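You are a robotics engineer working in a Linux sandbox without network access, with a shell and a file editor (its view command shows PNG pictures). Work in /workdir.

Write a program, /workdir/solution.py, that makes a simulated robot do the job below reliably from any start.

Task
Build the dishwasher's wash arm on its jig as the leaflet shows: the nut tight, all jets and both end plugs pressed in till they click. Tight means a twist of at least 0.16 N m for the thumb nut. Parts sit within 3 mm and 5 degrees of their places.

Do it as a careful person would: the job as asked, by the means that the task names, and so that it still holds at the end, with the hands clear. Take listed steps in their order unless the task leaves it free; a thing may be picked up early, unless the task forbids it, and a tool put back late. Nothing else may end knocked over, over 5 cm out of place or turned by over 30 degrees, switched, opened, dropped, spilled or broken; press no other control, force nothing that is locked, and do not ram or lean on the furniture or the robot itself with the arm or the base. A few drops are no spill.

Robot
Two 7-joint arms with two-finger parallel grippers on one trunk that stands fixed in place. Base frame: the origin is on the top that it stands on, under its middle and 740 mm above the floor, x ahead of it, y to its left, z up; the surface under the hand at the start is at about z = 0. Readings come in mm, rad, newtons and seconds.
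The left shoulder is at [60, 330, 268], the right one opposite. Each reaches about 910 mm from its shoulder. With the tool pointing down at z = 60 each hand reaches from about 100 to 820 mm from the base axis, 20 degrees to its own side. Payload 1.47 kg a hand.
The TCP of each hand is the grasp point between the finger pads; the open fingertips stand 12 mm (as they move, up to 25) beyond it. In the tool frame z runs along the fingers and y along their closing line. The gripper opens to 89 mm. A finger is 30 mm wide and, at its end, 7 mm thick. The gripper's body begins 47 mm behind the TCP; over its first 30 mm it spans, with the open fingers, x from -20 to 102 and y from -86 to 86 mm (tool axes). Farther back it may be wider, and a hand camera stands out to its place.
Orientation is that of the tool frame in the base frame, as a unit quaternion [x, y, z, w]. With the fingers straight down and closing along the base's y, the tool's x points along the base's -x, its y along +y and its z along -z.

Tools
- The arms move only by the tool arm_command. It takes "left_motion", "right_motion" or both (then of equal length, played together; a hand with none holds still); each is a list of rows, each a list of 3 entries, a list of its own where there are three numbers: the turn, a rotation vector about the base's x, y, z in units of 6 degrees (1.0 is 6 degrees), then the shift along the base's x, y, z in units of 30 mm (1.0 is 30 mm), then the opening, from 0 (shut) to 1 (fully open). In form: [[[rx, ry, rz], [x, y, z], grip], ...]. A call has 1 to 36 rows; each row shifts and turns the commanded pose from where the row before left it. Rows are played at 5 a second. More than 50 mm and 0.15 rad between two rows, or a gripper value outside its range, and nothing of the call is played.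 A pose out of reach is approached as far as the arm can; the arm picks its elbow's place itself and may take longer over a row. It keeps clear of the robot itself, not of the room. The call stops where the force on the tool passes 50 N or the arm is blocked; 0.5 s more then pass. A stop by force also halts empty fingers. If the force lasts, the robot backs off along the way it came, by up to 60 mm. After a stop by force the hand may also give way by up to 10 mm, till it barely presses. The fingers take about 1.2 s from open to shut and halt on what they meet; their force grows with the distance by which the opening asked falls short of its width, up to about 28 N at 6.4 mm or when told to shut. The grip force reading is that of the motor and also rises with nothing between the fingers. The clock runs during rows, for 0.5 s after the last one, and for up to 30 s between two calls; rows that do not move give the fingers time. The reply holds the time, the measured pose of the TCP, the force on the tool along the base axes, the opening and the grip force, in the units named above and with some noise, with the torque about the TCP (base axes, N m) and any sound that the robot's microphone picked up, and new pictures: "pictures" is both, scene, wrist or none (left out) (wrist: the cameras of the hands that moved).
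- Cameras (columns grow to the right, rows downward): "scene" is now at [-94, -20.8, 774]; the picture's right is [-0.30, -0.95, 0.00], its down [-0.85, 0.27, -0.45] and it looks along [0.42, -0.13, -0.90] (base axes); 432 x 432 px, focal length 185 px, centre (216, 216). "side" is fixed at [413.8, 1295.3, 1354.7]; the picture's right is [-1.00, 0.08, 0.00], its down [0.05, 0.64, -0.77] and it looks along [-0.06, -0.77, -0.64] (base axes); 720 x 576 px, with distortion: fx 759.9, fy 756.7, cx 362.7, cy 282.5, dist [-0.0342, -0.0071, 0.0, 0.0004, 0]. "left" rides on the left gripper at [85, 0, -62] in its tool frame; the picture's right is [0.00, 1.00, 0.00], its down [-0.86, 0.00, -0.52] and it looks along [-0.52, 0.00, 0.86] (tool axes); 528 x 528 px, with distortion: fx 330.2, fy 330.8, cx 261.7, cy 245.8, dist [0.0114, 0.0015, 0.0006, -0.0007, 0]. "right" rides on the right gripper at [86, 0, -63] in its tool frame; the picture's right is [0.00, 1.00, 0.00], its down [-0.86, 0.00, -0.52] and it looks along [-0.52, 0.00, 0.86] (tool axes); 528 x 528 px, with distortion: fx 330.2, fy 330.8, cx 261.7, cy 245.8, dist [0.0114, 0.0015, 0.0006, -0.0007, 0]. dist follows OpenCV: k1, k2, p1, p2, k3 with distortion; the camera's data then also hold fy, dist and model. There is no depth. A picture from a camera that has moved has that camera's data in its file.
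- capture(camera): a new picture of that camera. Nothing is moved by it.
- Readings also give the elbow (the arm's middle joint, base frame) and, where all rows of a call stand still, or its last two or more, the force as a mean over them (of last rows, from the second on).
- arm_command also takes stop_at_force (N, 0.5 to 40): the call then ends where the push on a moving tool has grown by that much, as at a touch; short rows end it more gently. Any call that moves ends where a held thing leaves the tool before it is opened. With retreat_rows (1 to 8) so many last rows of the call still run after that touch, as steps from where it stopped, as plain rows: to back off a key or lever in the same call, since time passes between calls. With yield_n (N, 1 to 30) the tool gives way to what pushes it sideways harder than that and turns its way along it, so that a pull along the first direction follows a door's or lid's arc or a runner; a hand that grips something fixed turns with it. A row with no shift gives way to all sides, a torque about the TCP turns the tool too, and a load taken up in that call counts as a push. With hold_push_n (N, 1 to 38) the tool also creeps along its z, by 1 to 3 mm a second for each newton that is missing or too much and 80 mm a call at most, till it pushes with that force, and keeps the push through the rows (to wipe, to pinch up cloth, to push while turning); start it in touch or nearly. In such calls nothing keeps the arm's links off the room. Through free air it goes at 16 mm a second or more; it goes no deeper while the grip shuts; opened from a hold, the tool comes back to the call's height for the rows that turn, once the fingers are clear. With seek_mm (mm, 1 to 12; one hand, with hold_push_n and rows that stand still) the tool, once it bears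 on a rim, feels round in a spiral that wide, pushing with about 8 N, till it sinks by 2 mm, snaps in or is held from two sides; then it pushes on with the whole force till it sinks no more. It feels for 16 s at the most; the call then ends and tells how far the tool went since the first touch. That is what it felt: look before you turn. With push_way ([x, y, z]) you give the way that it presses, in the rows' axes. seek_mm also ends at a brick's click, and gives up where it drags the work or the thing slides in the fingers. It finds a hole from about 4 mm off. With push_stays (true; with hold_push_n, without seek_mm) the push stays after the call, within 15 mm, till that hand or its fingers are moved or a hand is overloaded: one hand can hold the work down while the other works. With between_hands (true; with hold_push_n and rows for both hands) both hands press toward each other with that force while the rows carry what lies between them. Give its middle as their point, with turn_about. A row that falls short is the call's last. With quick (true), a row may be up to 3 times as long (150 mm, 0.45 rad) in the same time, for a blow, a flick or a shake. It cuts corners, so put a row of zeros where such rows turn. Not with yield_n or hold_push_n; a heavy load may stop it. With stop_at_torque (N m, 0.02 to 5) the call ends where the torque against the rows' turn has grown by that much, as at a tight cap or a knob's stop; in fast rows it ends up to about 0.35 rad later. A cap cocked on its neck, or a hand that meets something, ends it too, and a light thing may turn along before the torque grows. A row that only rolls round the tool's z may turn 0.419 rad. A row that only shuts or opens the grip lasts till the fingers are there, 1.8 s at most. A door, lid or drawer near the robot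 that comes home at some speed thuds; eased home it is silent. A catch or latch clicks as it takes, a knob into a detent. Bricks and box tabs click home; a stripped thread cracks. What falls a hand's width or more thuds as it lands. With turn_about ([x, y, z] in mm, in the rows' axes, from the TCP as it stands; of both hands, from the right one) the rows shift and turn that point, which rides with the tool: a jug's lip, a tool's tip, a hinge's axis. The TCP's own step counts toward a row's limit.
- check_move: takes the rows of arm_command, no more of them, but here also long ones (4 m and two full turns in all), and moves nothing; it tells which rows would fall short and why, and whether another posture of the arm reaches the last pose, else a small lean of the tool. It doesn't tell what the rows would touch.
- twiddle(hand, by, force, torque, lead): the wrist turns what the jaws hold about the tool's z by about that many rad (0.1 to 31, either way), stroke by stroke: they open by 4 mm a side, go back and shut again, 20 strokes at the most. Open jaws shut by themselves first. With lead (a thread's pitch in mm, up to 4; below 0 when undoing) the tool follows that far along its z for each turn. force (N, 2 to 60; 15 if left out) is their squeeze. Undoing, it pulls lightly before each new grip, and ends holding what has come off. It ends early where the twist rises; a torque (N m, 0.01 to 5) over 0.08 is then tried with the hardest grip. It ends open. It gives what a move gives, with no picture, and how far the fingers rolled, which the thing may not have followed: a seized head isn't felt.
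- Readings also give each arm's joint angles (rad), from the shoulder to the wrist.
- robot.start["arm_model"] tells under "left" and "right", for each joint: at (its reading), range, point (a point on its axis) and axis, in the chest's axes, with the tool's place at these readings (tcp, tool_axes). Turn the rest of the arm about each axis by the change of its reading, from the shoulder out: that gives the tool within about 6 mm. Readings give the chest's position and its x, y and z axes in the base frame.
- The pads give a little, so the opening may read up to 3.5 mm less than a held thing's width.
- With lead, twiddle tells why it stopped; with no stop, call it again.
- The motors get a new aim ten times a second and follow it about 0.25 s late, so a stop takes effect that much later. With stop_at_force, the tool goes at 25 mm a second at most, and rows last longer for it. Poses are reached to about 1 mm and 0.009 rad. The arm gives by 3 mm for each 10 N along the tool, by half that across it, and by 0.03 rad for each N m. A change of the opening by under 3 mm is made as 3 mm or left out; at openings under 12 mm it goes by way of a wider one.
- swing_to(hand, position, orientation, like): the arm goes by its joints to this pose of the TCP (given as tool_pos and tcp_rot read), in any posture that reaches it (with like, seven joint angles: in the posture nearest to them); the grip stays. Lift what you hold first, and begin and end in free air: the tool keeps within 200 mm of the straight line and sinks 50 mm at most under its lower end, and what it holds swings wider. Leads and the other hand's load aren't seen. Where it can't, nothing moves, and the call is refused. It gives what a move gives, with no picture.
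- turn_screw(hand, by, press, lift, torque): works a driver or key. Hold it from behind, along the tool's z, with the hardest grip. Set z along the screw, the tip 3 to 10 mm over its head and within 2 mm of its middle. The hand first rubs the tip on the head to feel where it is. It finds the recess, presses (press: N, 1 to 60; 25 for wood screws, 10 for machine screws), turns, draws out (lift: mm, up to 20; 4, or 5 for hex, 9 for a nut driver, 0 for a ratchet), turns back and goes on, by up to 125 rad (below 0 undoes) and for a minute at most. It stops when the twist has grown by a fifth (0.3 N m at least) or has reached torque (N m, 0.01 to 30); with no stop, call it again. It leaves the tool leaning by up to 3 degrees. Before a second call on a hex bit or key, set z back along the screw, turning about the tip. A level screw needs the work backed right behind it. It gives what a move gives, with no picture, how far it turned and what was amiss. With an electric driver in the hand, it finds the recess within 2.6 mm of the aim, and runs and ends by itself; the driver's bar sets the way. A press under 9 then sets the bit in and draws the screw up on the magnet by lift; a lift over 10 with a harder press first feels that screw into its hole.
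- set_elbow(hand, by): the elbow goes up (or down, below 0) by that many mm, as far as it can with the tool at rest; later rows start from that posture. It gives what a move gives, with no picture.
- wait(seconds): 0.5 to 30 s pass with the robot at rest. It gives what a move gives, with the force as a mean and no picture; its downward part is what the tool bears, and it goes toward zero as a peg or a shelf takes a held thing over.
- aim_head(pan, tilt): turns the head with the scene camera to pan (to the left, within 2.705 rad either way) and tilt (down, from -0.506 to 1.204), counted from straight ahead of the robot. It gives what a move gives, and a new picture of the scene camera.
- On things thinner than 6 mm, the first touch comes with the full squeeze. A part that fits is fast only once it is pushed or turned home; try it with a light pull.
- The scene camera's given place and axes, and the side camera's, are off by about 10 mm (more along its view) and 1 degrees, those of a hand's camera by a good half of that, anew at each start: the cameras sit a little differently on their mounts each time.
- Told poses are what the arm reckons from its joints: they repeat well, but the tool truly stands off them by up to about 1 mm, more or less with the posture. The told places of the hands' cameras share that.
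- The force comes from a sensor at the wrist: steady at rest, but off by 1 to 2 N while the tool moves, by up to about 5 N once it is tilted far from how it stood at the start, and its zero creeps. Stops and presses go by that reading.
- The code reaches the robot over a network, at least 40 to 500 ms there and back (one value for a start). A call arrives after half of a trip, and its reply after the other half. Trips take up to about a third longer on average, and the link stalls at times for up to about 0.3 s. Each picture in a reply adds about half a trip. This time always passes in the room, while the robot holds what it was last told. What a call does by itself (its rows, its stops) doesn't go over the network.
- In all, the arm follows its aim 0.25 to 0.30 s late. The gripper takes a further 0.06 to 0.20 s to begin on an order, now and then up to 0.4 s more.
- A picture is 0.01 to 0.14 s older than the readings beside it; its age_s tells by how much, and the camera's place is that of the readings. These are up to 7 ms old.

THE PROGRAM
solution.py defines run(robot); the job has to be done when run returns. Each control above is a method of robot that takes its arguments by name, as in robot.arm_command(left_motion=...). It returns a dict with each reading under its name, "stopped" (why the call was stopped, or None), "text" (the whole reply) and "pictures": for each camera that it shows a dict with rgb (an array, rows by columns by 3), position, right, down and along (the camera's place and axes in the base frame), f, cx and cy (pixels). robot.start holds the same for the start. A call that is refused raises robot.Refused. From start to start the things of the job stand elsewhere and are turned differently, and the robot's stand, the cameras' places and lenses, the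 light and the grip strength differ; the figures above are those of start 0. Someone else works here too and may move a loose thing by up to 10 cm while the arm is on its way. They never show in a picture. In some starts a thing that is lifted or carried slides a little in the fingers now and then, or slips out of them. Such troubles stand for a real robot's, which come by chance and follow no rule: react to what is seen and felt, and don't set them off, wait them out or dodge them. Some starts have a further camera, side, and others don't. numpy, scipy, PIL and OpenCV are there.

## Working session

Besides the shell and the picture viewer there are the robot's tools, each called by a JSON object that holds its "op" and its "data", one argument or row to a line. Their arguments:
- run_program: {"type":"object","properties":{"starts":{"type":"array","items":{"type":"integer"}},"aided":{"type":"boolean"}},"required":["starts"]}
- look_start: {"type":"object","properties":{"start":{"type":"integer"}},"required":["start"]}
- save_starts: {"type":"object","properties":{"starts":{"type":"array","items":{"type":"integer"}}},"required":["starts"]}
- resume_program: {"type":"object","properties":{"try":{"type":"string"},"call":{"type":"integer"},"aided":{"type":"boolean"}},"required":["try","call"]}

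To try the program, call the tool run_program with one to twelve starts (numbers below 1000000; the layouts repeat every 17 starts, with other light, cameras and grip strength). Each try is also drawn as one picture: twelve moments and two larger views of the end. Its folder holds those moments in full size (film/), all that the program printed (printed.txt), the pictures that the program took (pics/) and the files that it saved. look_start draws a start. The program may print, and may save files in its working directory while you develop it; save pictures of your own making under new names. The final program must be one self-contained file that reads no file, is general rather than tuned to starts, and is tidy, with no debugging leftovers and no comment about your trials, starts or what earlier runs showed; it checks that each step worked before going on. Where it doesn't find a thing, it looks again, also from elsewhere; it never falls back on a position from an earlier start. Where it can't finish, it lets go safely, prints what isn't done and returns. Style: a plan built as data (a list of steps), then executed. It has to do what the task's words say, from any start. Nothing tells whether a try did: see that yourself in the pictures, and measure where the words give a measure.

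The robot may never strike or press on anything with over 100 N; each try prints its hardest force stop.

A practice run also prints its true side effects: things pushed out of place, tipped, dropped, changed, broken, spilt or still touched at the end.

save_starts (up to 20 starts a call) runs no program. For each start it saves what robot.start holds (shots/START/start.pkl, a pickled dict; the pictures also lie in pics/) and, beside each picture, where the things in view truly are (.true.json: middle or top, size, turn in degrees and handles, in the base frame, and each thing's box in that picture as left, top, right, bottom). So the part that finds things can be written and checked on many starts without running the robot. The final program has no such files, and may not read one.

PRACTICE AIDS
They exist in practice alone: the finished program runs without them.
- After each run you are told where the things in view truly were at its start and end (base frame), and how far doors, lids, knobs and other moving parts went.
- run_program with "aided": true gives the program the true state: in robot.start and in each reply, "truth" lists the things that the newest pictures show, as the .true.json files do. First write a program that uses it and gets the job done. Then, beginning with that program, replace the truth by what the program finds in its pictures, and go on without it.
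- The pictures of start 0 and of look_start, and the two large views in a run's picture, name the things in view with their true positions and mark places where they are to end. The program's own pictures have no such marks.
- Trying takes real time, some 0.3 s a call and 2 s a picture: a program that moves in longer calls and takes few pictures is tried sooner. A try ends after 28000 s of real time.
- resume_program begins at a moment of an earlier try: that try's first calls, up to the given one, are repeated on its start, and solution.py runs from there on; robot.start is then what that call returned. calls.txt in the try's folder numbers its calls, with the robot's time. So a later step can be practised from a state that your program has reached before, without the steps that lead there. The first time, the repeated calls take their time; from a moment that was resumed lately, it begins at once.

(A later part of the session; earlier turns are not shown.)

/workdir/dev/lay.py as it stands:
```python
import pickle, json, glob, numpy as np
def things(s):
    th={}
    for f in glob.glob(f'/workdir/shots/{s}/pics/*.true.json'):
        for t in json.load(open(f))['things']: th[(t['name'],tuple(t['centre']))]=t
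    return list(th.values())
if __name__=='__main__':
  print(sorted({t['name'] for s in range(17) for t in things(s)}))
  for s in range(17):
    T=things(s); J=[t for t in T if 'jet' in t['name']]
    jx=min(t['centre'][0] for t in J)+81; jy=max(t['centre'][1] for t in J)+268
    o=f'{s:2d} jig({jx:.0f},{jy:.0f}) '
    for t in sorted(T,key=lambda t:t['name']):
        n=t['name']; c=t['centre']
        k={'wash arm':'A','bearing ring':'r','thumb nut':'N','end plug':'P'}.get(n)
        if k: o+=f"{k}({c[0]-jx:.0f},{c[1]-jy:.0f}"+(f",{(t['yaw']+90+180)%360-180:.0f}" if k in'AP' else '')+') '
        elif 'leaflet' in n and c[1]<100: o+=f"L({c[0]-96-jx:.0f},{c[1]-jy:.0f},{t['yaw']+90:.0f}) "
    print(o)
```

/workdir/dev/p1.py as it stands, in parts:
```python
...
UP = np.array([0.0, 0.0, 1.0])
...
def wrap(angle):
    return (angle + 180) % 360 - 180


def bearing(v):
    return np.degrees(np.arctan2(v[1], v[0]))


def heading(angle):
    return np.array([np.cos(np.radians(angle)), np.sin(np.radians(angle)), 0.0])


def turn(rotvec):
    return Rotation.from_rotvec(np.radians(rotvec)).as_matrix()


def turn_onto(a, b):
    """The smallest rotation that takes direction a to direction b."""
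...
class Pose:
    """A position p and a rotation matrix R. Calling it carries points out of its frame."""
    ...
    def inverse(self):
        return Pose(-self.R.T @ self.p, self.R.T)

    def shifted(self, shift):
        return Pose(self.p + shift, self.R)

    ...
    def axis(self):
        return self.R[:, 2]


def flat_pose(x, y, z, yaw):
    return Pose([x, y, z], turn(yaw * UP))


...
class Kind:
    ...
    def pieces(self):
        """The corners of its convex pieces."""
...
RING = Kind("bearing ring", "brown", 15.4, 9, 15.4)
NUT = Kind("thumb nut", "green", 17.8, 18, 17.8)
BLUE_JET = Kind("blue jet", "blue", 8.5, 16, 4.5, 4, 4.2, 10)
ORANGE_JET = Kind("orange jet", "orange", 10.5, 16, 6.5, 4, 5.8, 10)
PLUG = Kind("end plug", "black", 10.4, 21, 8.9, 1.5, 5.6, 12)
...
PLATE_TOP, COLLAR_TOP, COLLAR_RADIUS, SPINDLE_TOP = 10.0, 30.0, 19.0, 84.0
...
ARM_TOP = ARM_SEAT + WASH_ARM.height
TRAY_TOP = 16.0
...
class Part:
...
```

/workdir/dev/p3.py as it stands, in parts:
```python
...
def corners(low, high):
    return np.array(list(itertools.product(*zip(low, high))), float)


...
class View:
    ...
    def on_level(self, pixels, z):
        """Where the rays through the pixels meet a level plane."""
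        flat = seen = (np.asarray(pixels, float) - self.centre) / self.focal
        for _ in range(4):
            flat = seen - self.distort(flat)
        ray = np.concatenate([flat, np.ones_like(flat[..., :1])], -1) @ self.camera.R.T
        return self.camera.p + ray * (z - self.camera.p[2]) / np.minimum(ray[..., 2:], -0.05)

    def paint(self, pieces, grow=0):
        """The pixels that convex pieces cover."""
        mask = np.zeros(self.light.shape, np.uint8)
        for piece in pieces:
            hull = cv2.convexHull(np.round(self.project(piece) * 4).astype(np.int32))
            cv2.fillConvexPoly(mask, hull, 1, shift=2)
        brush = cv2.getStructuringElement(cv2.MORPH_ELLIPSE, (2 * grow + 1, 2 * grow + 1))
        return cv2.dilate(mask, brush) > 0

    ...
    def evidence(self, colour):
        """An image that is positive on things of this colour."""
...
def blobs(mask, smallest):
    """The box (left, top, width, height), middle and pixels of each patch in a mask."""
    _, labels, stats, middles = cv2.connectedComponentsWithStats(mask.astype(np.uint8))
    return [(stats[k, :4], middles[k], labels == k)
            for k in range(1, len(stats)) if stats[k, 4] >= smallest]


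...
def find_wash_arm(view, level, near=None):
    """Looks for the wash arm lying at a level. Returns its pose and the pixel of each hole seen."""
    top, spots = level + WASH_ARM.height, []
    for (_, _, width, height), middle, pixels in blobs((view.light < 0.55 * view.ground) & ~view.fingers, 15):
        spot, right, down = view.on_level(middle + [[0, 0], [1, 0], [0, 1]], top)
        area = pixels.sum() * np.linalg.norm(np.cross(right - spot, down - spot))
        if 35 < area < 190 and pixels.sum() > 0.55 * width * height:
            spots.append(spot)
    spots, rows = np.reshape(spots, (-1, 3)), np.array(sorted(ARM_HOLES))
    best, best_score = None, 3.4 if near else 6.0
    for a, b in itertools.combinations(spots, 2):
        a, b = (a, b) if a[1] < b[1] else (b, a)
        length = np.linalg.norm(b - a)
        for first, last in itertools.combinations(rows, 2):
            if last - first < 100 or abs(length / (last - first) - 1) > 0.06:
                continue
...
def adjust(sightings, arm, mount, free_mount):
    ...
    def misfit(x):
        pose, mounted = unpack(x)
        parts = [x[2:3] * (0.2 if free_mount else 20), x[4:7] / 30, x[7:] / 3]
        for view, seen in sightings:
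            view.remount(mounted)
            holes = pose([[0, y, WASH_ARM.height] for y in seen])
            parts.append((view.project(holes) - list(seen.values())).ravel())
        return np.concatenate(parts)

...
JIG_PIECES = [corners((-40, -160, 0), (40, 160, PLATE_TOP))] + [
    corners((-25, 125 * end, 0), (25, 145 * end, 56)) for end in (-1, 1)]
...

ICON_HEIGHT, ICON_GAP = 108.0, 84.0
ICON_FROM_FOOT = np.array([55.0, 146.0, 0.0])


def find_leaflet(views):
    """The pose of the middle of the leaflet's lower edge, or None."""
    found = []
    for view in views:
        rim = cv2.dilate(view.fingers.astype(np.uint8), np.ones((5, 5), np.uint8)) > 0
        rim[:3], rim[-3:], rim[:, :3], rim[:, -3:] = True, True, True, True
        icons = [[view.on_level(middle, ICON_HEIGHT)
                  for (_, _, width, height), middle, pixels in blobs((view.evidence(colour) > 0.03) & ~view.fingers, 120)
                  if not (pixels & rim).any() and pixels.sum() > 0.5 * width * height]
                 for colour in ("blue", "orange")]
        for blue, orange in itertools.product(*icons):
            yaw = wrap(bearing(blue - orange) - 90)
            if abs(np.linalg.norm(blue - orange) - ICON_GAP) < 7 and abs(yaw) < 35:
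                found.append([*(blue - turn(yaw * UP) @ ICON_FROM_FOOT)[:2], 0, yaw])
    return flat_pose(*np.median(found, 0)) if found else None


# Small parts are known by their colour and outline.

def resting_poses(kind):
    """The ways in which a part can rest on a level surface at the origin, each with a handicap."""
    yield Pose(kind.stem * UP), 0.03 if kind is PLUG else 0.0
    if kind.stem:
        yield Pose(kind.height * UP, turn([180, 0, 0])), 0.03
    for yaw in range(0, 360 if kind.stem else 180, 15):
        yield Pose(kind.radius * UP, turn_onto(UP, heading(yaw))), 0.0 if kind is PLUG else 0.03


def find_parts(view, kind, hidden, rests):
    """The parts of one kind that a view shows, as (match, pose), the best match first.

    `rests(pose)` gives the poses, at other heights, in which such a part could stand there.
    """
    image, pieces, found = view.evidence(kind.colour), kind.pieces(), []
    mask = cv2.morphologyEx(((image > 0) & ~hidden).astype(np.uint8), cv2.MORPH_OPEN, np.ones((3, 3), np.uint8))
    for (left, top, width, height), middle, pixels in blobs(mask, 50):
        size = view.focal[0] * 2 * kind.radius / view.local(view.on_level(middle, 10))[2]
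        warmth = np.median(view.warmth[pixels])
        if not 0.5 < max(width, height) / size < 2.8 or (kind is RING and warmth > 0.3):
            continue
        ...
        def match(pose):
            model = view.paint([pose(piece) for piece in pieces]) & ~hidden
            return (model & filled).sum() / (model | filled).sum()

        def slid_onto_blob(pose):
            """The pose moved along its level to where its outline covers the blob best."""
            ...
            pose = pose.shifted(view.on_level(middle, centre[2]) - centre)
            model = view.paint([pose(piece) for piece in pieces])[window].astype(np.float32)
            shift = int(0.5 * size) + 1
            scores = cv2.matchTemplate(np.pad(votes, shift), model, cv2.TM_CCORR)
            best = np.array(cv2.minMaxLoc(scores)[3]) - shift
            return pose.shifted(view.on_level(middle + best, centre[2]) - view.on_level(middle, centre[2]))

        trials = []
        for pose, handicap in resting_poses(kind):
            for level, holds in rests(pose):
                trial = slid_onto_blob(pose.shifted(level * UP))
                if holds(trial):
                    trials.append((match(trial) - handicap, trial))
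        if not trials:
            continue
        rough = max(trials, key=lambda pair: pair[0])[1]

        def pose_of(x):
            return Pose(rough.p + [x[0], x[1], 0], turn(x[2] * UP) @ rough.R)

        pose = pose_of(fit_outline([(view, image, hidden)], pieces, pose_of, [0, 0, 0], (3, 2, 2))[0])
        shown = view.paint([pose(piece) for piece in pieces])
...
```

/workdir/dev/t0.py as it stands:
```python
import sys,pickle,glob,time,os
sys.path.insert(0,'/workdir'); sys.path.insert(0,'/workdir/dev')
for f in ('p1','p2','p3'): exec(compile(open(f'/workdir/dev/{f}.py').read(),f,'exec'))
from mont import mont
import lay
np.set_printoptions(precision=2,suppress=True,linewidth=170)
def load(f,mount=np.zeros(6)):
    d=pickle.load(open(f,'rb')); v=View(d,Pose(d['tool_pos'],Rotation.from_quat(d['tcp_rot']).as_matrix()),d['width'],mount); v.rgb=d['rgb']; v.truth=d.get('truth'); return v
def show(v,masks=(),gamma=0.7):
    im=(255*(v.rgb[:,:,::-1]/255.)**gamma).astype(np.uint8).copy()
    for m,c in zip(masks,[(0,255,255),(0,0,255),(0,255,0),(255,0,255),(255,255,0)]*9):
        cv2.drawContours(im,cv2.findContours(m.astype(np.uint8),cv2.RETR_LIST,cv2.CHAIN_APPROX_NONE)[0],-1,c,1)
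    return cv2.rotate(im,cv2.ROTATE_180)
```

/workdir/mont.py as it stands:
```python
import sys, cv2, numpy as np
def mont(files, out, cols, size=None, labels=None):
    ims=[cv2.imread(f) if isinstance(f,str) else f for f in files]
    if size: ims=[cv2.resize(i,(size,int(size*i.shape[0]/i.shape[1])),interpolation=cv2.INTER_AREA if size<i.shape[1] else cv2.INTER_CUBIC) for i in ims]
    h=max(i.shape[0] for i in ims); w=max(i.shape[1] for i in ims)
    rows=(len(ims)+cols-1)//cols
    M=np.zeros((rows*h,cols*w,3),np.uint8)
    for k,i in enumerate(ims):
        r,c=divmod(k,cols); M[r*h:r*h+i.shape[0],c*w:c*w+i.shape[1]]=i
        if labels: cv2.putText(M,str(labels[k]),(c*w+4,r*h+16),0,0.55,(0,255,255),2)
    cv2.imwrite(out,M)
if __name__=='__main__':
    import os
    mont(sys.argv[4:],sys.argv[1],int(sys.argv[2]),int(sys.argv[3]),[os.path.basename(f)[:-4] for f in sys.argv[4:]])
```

```bash
cd /workdir && python3 - <<'E'
s=open('dev/p3.py').read()
s=s.replace("ICON_HEIGHT, ICON_GAP = 108.0, 84.0\nICON_FROM_FOOT = np.array([55.0, 146.0, 0.0])","ICON_HEIGHT, ICON_GAP = 116.0, 79.5\nBLUE_ICON = np.array([59.0, 135.0, 0.0])")
a=s.index("def find_leaflet"); b=s.index("# Small parts are known")
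s=s[:a]+'''def find_leaflet(views):
    """The pose of the middle of the leaflet's lower edge, or None."""
    icons, found = {"blue": [], "orange": []}, []
    for view, colour in itertools.product(views, icons):
        rim = np.pad(view.fingers[2:-2, 2:-2], 2, constant_values=True)
        for (_, _, width, height), middle, pixels in blobs(view.evidence(colour) > 0.03, 60):
            if (pixels.sum() > 0.55 * width * height and not (pixels & rim).any()
                    and 130 < view.area(pixels, middle, ICON_HEIGHT) < 420):
                icons[colour].append(view.on_level(middle, ICON_HEIGHT))
    for blue, orange in itertools.product(*icons.values()):
        yaw = wrap(bearing(blue - orange) - 90)
        if abs(np.linalg.norm(blue - orange) - ICON_GAP) < 5 and abs(yaw) < 35:
            found.append([*(blue - turn(yaw * UP) @ BLUE_ICON)[:2], 0, yaw])
    return flat_pose(*np.median(found, 0)) if found else None


'''+s[b:]
s=s.replace('''    def paint(self, pieces, grow=0):''','''    def area(self, pixels, middle, z):
        """The area that a patch of pixels covers on a level plane."""
        spot, right, down = self.on_level(middle + [[0, 0], [1, 0], [0, 1]], z)
        return pixels.sum() * np.linalg.norm(np.cross(right - spot, down - spot))

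    def paint(self, pieces, grow=0):''')
s=s.replace('''        spot, right, down = view.on_level(middle + [[0, 0], [1, 0], [0, 1]], top)
        area = pixels.sum() * np.linalg.norm(np.cross(right - spot, down - spot))
        if 35 < area < 190 and pixels.sum() > 0.55 * width * height:
            spots.append(spot)''','''        if 35 < view.area(pixels, middle, top) < 190 and pixels.sum() > 0.55 * width * height:
            spots.append(view.on_level(middle, top))''')
s=s.replace("(0.2 if free_mount else 20)","(1.5 if free_mount else 20)")
s=s.replace("def find_parts(view, kind, hidden, rests):","def find_parts(view, kind, hidden, levels):").replace("    `rests(pose)` gives the poses, at other heights, in which such a part could stand there.","    `levels(point)` gives the heights of the surfaces that are at a place.")
s=s.replace('''        for pose, handicap in resting_poses(kind):
            for level, holds in rests(pose):
                trial = slid_onto_blob(pose.shifted(level * UP))
                if holds(trial):
                    trials.append((match(trial) - handicap, trial))
''','''        for level in (0.0, PLATE_TOP, TRAY_TOP, ARM_TOP):
            if level in levels(view.on_level(middle, level + 8)):
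                for pose, handicap in resting_poses(kind, level):
                    trial = slid_onto_blob(pose)
                    trials.append((match(trial) - handicap, trial))
''')
a=s.index("def resting_poses"); b=s.index("def find_parts")
s=s[:a]+'''def resting_poses(kind, level):
    """The ways in which a part can rest at a level, each with a handicap if it is unusual."""
    in_hole = level in (TRAY_TOP, ARM_TOP)
    yield Pose((level + (0 if in_hole else kind.stem)) * UP), 0.04 if kind is PLUG else 0.0
    if kind.stem:
        yield Pose((level + kind.height) * UP, turn([180, 0, 0])), 0.04
    for yaw in range(0, 360 if kind.stem else 180, 15):
        yield (Pose((level + kind.radius) * UP, turn_onto(UP, heading(yaw))),
               0.0 if kind is PLUG else 0.04)


'''+s[b:]
open('dev/p3.py','w').write(s)
E
cat > dev/t2.py <<'E'
from t0 import *
M=pickle.load(open('/workdir/dev/mounts.pkl','rb')); ims=[]
for s in (1,3,6,8,9,12,13,15):
    t=time.time(); d=f'/workdir/runs/008_start{s}'; T=lay.things(s)
    S={n:load(f'{d}/{n}.pkl',M[s]) for n in 's0 s1 s2 s3 c0 c1 c2 c3'.split()}
    J=[x['centre'] for x in T if 'jet' in x['name']]; jig=flat_pose(min(p[0] for p in J)+81,max(p[1] for p in J)+268,0,0)
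    L=[x for x in T if 'leaflet' in x['name'] and x['centre'][1]<100][0]; foot=flat_pose(*L['centre'][:2],0,L['yaw']+90)*Pose([-96,0,0])
    f=find_leaflet([S[n] for n in ('s0','s2','s3','c0')]); print(s,'leaf',None if f is None else ((foot.inverse()*f).p,round(bearing((foot.inverse()*f).R[:,0]),1)))
    sheet=(foot*Pose(R=turn([0,27,0])))(corners((0,-212,0),(1,212,300)))
    for n in ('s0','s1','s2','s3'):
        v=S[n]; hid=v.fingers|v.paint([sheet],2); o=[]; masks=[]
        for k in (RING,NUT,PLUG):
            h=hid|v.paint([jig(p) for p in JIG_PIECES],2) if k is PLUG else hid
            for m,p in find_parts(v,k,h,lambda p:[0.0]):
                if m<0.5: continue
                c=Part(k,p).middle; tt=min([x for x in T+v.truth if x['name']==k.name],key=lambda x:np.linalg.norm(c-x['centre']))
                e=c-tt['centre']; masks.append(v.paint([p(q) for q in k.pieces()]))
                o.append(f"{k.name[:2]} {m:.2f} e{np.linalg.norm(e[:2]):.1f}"+(f" y{wrap(bearing(-p.axis)-tt['yaw']-90):.0f}" if k is PLUG else '')+(' ODD' if Part(k,p).lying!=(k is PLUG) else '')+(f' at{c.round()}' if np.linalg.norm(e)>8 else ''))
        print('  ',n,' | '.join(o))
        if s in(3,15) and n in('s0','s1'): ims.append(show(v,[h]+masks))
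    v=load(f'{d}/tray.pkl'); o=[]
    for k in (BLUE_JET,ORANGE_JET):
        for m,p in find_parts(v,k,v.fingers,lambda p:[TRAY_TOP]): o.append(f"{k.name[0]}{m:.2f}{'L' if p.axis[2]<.9 else ''}")
    print('   tray',*o,'t %.1f'%(time.time()-t))
mont(ims,'/workdir/v/a.png',4,440)
E
cd dev && python3 t2.py
```

```text
1 leaf None
   s0 be 0.97 e0.6 | th 0.87 e0.4 | en 0.89 e0.5 y0 | en 0.89 e0.4 y-1 | en 0.66 e146.7 y51 at[292.  25.  10.] | en 0.60 e84.9 y-85 at[461. -61.  10.]
   s1 be 0.98 e0.2 | be 0.94 e0.4 | th 0.84 e1.2 | en 0.87 e0.2 y2 | en 0.87 e0.3 y1 | en 0.75 e375.7 y-156 ODD at[ 241. -298.   16.] | en 0.67 e154.8 y-157 at[284.  24.  10.] | en 0.61 e84.3 y132 at[459. -61.  10.] | en 0.60 e208.5 y79 at[414. 301.  10.]
   s2 be 0.94 e0.3 | be 0.93 e0.5 | th 0.82 e1.5 | en 0.89 e1.1 y-2 | en 0.71 e150.6 y-30 at[288.  20.  10.] | en 0.59 e81.9 y82 at[460. -58.  10.]
   s3 be 0.96 e0.4 | th 0.83 e1.4 | en 0.79 e0.8 y-0 | en 0.79 e0.8 y2 | en 0.72 e489.3 y-83 at[ 740. -365.   10.] | en 0.69 e151.7 y-17 at[287.  17.  10.] | en 0.56 e86.4 y-65 at[458. -63.  10.]
   tray b0.87 b0.84 b0.83 b0.82 b0.79 b0.78 o0.93 o0.92 t 3.3
3 leaf None
   s0 be 0.94 e0.4 | be 0.90 e1.1 | th 0.85 e0.5 | en 0.90 e1.7 y-1 | en 0.78 e1.2 y1 | en 0.64 e143.7 y-27 at[482. 125.  10.] | en 0.57 e112.9 y-162 at[385. -37.  10.]
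   s1 be 0.95 e0.3 | be 0.92 e1.4 | th 0.80 e1.5 | en 0.93 e0.6 y-0 | en 0.92 e1.6 y3 | en 0.72 e103.2 y-162 at[374. -31.  10.] | en 0.64 e136.6 y-149 at[476. 128.  10.] | en 0.54 e146.4 y95 at[200.  75.  10.]
   s2 be 0.91 e0.6 | be 0.61 e8.3 ODD at[377. -39.  15.] | th 0.77 e3.5 | en 0.81 e1.7 y17 | en 0.68 e140.3 y-40 at[195.  65.  10.] | en 0.61 e148.5 y-117 at[492. 142.  10.] | en 0.52 e136.8 y75 at[470. 112.  10.]
   s3 be 0.90 e0.4 | th 0.87 e3.1 | en 0.79 e5.1 y-18 | en 0.73 e138.4 y-90 at[474. 119.  10.] | en 0.72 e115.2 y105 at[387. -36.  10.]
   tray b0.88 b0.87 b0.87 b0.85 b0.82 b0.82 o0.94 o0.92 t 2.6
6 leaf None
   s0 be 0.97 e0.4 | th 0.84 e1.3 | en 0.89 e0.7 y1 | en 0.87 e1.3 y-1 | en 0.87 e439.2 y-165 ODD at[223. 353.  16.] | en 0.61 e136.8 y50 at[ 462. -175.   10.]
   s1 be 0.97 e0.7 | be 0.96 e0.6 | en 0.90 e0.5 y-2 | en 0.87 e0.9 y-1 | en 0.85 e411.6 y-149 at[225. 324.  10.] | en 0.74 e401.7 y-7 at[401. 356.  10.] | en 0.67 e247.3 y-78 at[ 184. -188.   10.] | en 0.56 e242.7 y-167 at[378. 189.  10.] | en 0.56 e204.8 y-120 at[239.  84.  10.]
   s2 be 0.97 e0.7 | be 0.96 e0.8 | th 0.86 e4.6 ODD at[ 459. -181.   18.] | en 0.86 e0.3 y17 | en 0.79 e0.6 y1 | en 0.63 e141.2 y-135 at[ 461. -180.   10.] | en 0.58 e205.1 y121 at[241.  87.  10.] | en 0.58 e245.7 y-57 at[ 187. -190.   10.]
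   s3 th 0.85 e1.9 | en 0.81 e0.4 y1 | en 0.80 e447.4 y180 at[ 437. -498.   10.] | en 0.78 e0.7 y-0 | en 0.61 e140.9 y-145 at[ 462. -180.   10.]
   tray b0.78 b0.78 b0.77 b0.76L b0.75 b0.74L o0.90 o0.90 t 3.1
8 leaf (array([-0.57, -0.4 ,  0.  ]), np.float64(0.0))
   s0 be 0.97 e0.7 | th 0.85 e0.7 | en 0.86 e0.3 y0 | en 0.86 e0.5 y-1 | en 0.71 e402.0 y121 at[218. 361.  10.] | en 0.61 e363.4 y18 at[227. 320.  10.] | en 0.60 e147.6 y-96 at[ 454. -119.   10.]
   s1 be 0.97 e0.5 | be 0.95 e0.9 | th 0.82 e1.5 | en 0.93 e0.6 y0 | en 0.89 e6.1 y100 ODD at[437.  28.  17.] | en 0.65 e369.8 y97 ODD at[ 75. -13.  16.] | en 0.61 e147.3 y120 at[ 450. -119.   10.] | en 0.57 e151.6 y-174 ODD at[325. 123.  16.] | en 0.55 e340.0 y123 at[111. -47.  10.]
   s2 be 0.94 e0.3 | be 0.92 e0.6 | th 0.82 e1.5 | en 0.85 e144.3 y-179 at[328. 115.  10.] | en 0.57 e146.6 y-128 at[ 449. -118.   10.]
   s3 th 0.88 e4.1 ODD at[ 449. -122.   18.] | en 0.83 e1.9 y7 | en 0.80 e528.7 y-176 at[ 436. -501.   10.] | en 0.79 e1.2 y1 | en 0.53 e154.6 y166 at[ 451. -126.   10.]
   tray b0.89 b0.88 b0.85 b0.85 b0.83 b0.81 o0.95 o0.94 t 3.0
9 leaf None
   s0 be 0.97 e0.5 | be 0.97 e0.2 | th 0.85 e2.1 | en 0.89 e1.4 y0 | en 0.88 e0.7 y-0 | en 0.69 e156.9 y-151 at[245.   1.  10.] | en 0.63 e65.6 y-24 at[414.  44.  10.] | en 0.60 e242.2 y163 at[645.  71.  10.]
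   s1 be 0.98 e0.3 | be 0.97 e0.8 | en 0.89 e1.5 y-2 | en 0.85 e0.6 y1 | en 0.65 e62.9 y-164 at[409.  42.  10.] | en 0.62 e162.8 y160 at[238.  -1.  10.]
   s2 be 0.97 e1.1 | en 0.67 e157.2 y-42 at[244.  -1.  10.] | en 0.58 e366.1 y41 at[ 34. -37.  10.]
   s3 be 0.97 e1.3 | be 0.94 e0.6 | en 0.90 e1.3 y-2 | en 0.73 e60.8 y-41 at[414.  39.  10.] | en 0.54 e151.4 y-166 ODD at[249. -10.  16.] | en 0.51 e181.4 y25 at[231. -87.  10.]
   tray b0.84 b0.83 b0.83 b0.80 b0.78 b0.77 o0.94 o0.93 t 3.3
12 leaf (array([-0.96,  0.98,  0.  ]), np.float64(-0.6))
   s0 be 0.95 e0.4 | th 0.85 e1.1 | en 0.87 e357.2 y176 ODD at[222. 352.  16.] | en 0.87 e1.0 y0 | en 0.82 e0.6 y-0 | en 0.59 e83.3 y176 at[435.   6.  10.] | en 0.58 e118.5 y174 at[ 449. -123.   10.]
   s1 be 0.97 e0.1 | be 0.96 e0.1 | th 0.79 e1.3 | en 0.86 e0.8 y1 | en 0.85 e1.1 y0 | en 0.82 e266.0 y-147 ODD at[ 251. -283.   16.] | en 0.76 e275.3 y-169 at[394. 353.  10.] | en 0.76 e331.8 y-148 at[229. 324.  10.] | en 0.71 e77.7 y-110 at[428.   0.  10.] | en 0.70 e292.1 y52 at[  77. -102.   10.] | en 0.69 e116.9 y176 at[ 452. -118.   10.]
   s2 be 0.95 e0.1 | th 0.86 e5.9 ODD at[ 445. -124.   18.] | en 0.81 e1.2 y-2 | en 0.77 e462.6 y33 at[ 422. -501.   10.] | en 0.65 e324.1 y65 at[ 39. -31.  10.] | en 0.59 e116.9 y109 at[ 448. -122.   10.]
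   s3 be 0.92 e0.2 | th 0.86 e5.2 ODD at[ 447. -125.   18.] | en 0.90 e464.8 y-146 at[ 435. -501.   10.] | en 0.83 e0.9 y2 | en 0.77 e1.6 y-0 | en 0.72 e397.5 y-147 ODD at[ 275. -430.   16.] | en 0.60 e84.7 y121 at[437.  -1.  10.] | en 0.59 e259.2 y24 at[ 234. -267.   10.]
   tray b0.91 b0.90 b0.90 b0.87 b0.84 b0.82 o0.91 o0.90 t 3.3
13 leaf (array([-0.23,  1.16,  0.  ]), np.float64(-0.6))
   s0 be 0.98 e0.5 | th 0.89 e0.8 | en 0.90 e0.7 y-1 | en 0.89 e0.4 y-0 | en 0.61 e115.8 y167 at[482. 142.  10.] | en 0.58 e149.7 y40 at[296.  52.  10.]
   s1 be 0.97 e0.3 | be 0.96 e0.6 | th 0.88 e0.9 | en 0.94 e0.2 y2 | en 0.89 e0.5 y1 | en 0.67 e345.0 y38 at[118. -81.  10.] | en 0.59 e153.6 y-171 at[291.  49.  10.] | en 0.58 e115.9 y-83 at[474. 144.  10.]
   s2 be 0.93 e0.9 | th 0.86 e1.1 | en 0.86 e0.7 y4 | en 0.56 e155.3 y-56 at[289.  46.  10.]
   s3 be 0.89 e1.7 | th 0.93 e2.9 | en 0.88 e151.4 y-177 at[293.  42.  10.] | en 0.83 e0.8 y2 | en 0.79 e0.5 y1 | en 0.77 e113.2 y-127 at[485. 138.  10.] | en 0.66 e241.3 y22 at[231. -82.  10.]
   tray b0.91 b0.87 b0.87 b0.86 b0.85 b0.83 o0.95 o0.91 t 2.7
15 leaf None
   s0 be 0.95 e1.2 | th 0.89 e1.3 | en 0.90 e1.7 y0 | en 0.88 e2.0 y-0 | en 0.70 e390.6 y63 ODD at[221. 357.  16.] | en 0.68 e142.2 y33 at[281.  27.  10.]
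   s1 be 0.96 e1.8 | be 0.95 e0.9 | th 0.84 e1.8 | en 0.93 e0.7 y-3 | en 0.87 e1.2 y-2 | en 0.76 e246.0 y117 at[ 304. -309.   10.] | en 0.70 e144.1 y11 at[278.  26.  10.] | en 0.69 e216.6 y-121 at[ 182. -161.   10.] | en 0.58 e198.3 y-98 at[289. 117.  10.] | en 0.55 e363.1 y-62 at[226. 324.  10.]
   s2 be 0.96 e1.4 | be 0.91 e0.9 | th 0.95 e3.6 ODD at[283. 115.  18.] | en 0.84 e200.7 y144 at[285. 107.  10.] | en 0.82 e0.4 y1 | en 0.71 e139.4 y-55 at[278.  19.  10.] | en 0.67 e211.6 y-61 at[ 191. -167.   10.]
   s3 be 0.94 e1.2 | en 0.81 e0.8 y5 | en 0.80 e0.6 y-0 | en 0.66 e139.1 y-48 at[282.  22.  10.]
   tray b0.93 b0.91 b0.91 b0.89 b0.87 b0.86 o0.91 o0.90 t 2.9
```

View /workdir/v/a.png

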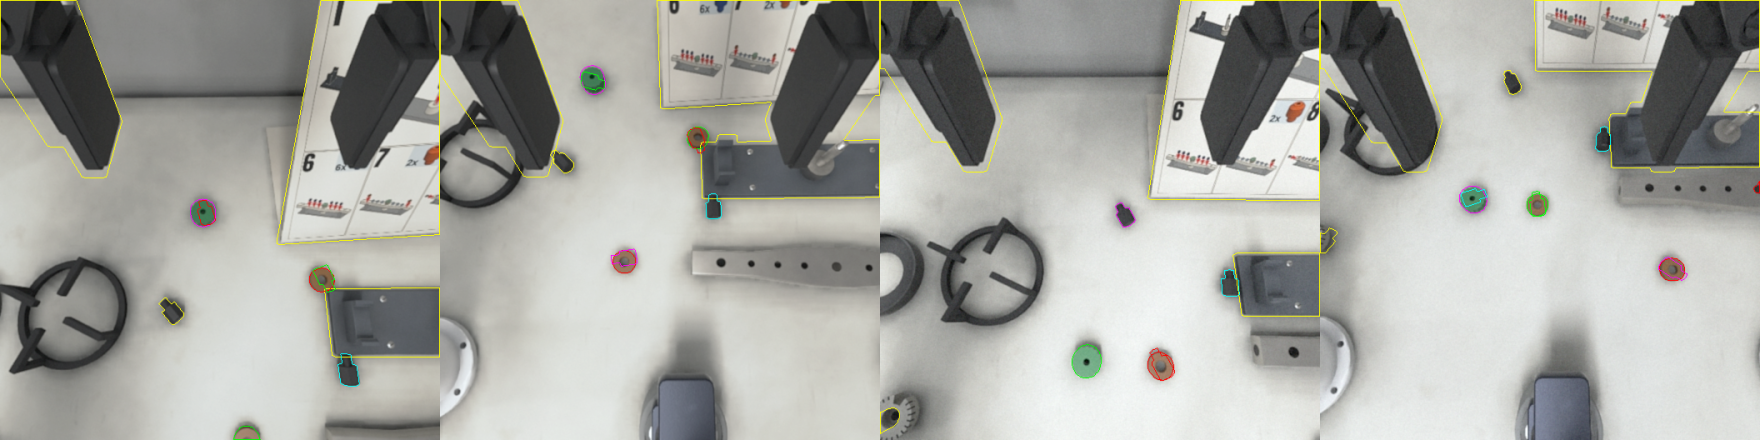

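```bash
cd /workdir && ls dev && wc -l dev/*.py
```

```text
ba1.py
base0.py
base1.py
cam0.py
colstat.py
dbg.py
e1.py
e2.py
e3.py
e4.py
e5.py
e6.py
e7.py
lay.py
mount_left.npy
mount_right.npy
mounts.pkl
o2.py
o3.py
orth.py
p1.py
p2.py
p3.py
s1job.py
s1run.py
slide.py
t0.py
t1.py
t2.py
   28 dev/ba1.py
   40 dev/base0.py
   44 dev/base1.py
   50 dev/cam0.py
   23 dev/colstat.py
   24 dev/dbg.py
   23 dev/e1.py
   45 dev/e2.py
   26 dev/e3.py
   43 dev/e4.py
    8 dev/e5.py
   13 dev/e6.py
    7 dev/e7.py
   18 dev/lay.py
   16 dev/o2.py
   11 dev/o3.py
   33 dev/orth.py
  249 dev/p1.py
  127 dev/p2.py
  352 dev/p3.py
  220 dev/s1job.py
    3 dev/s1run.py
   19 dev/slide.py
   13 dev/t0.py
   24 dev/t1.py
   25 dev/t2.py
 1484 total
```

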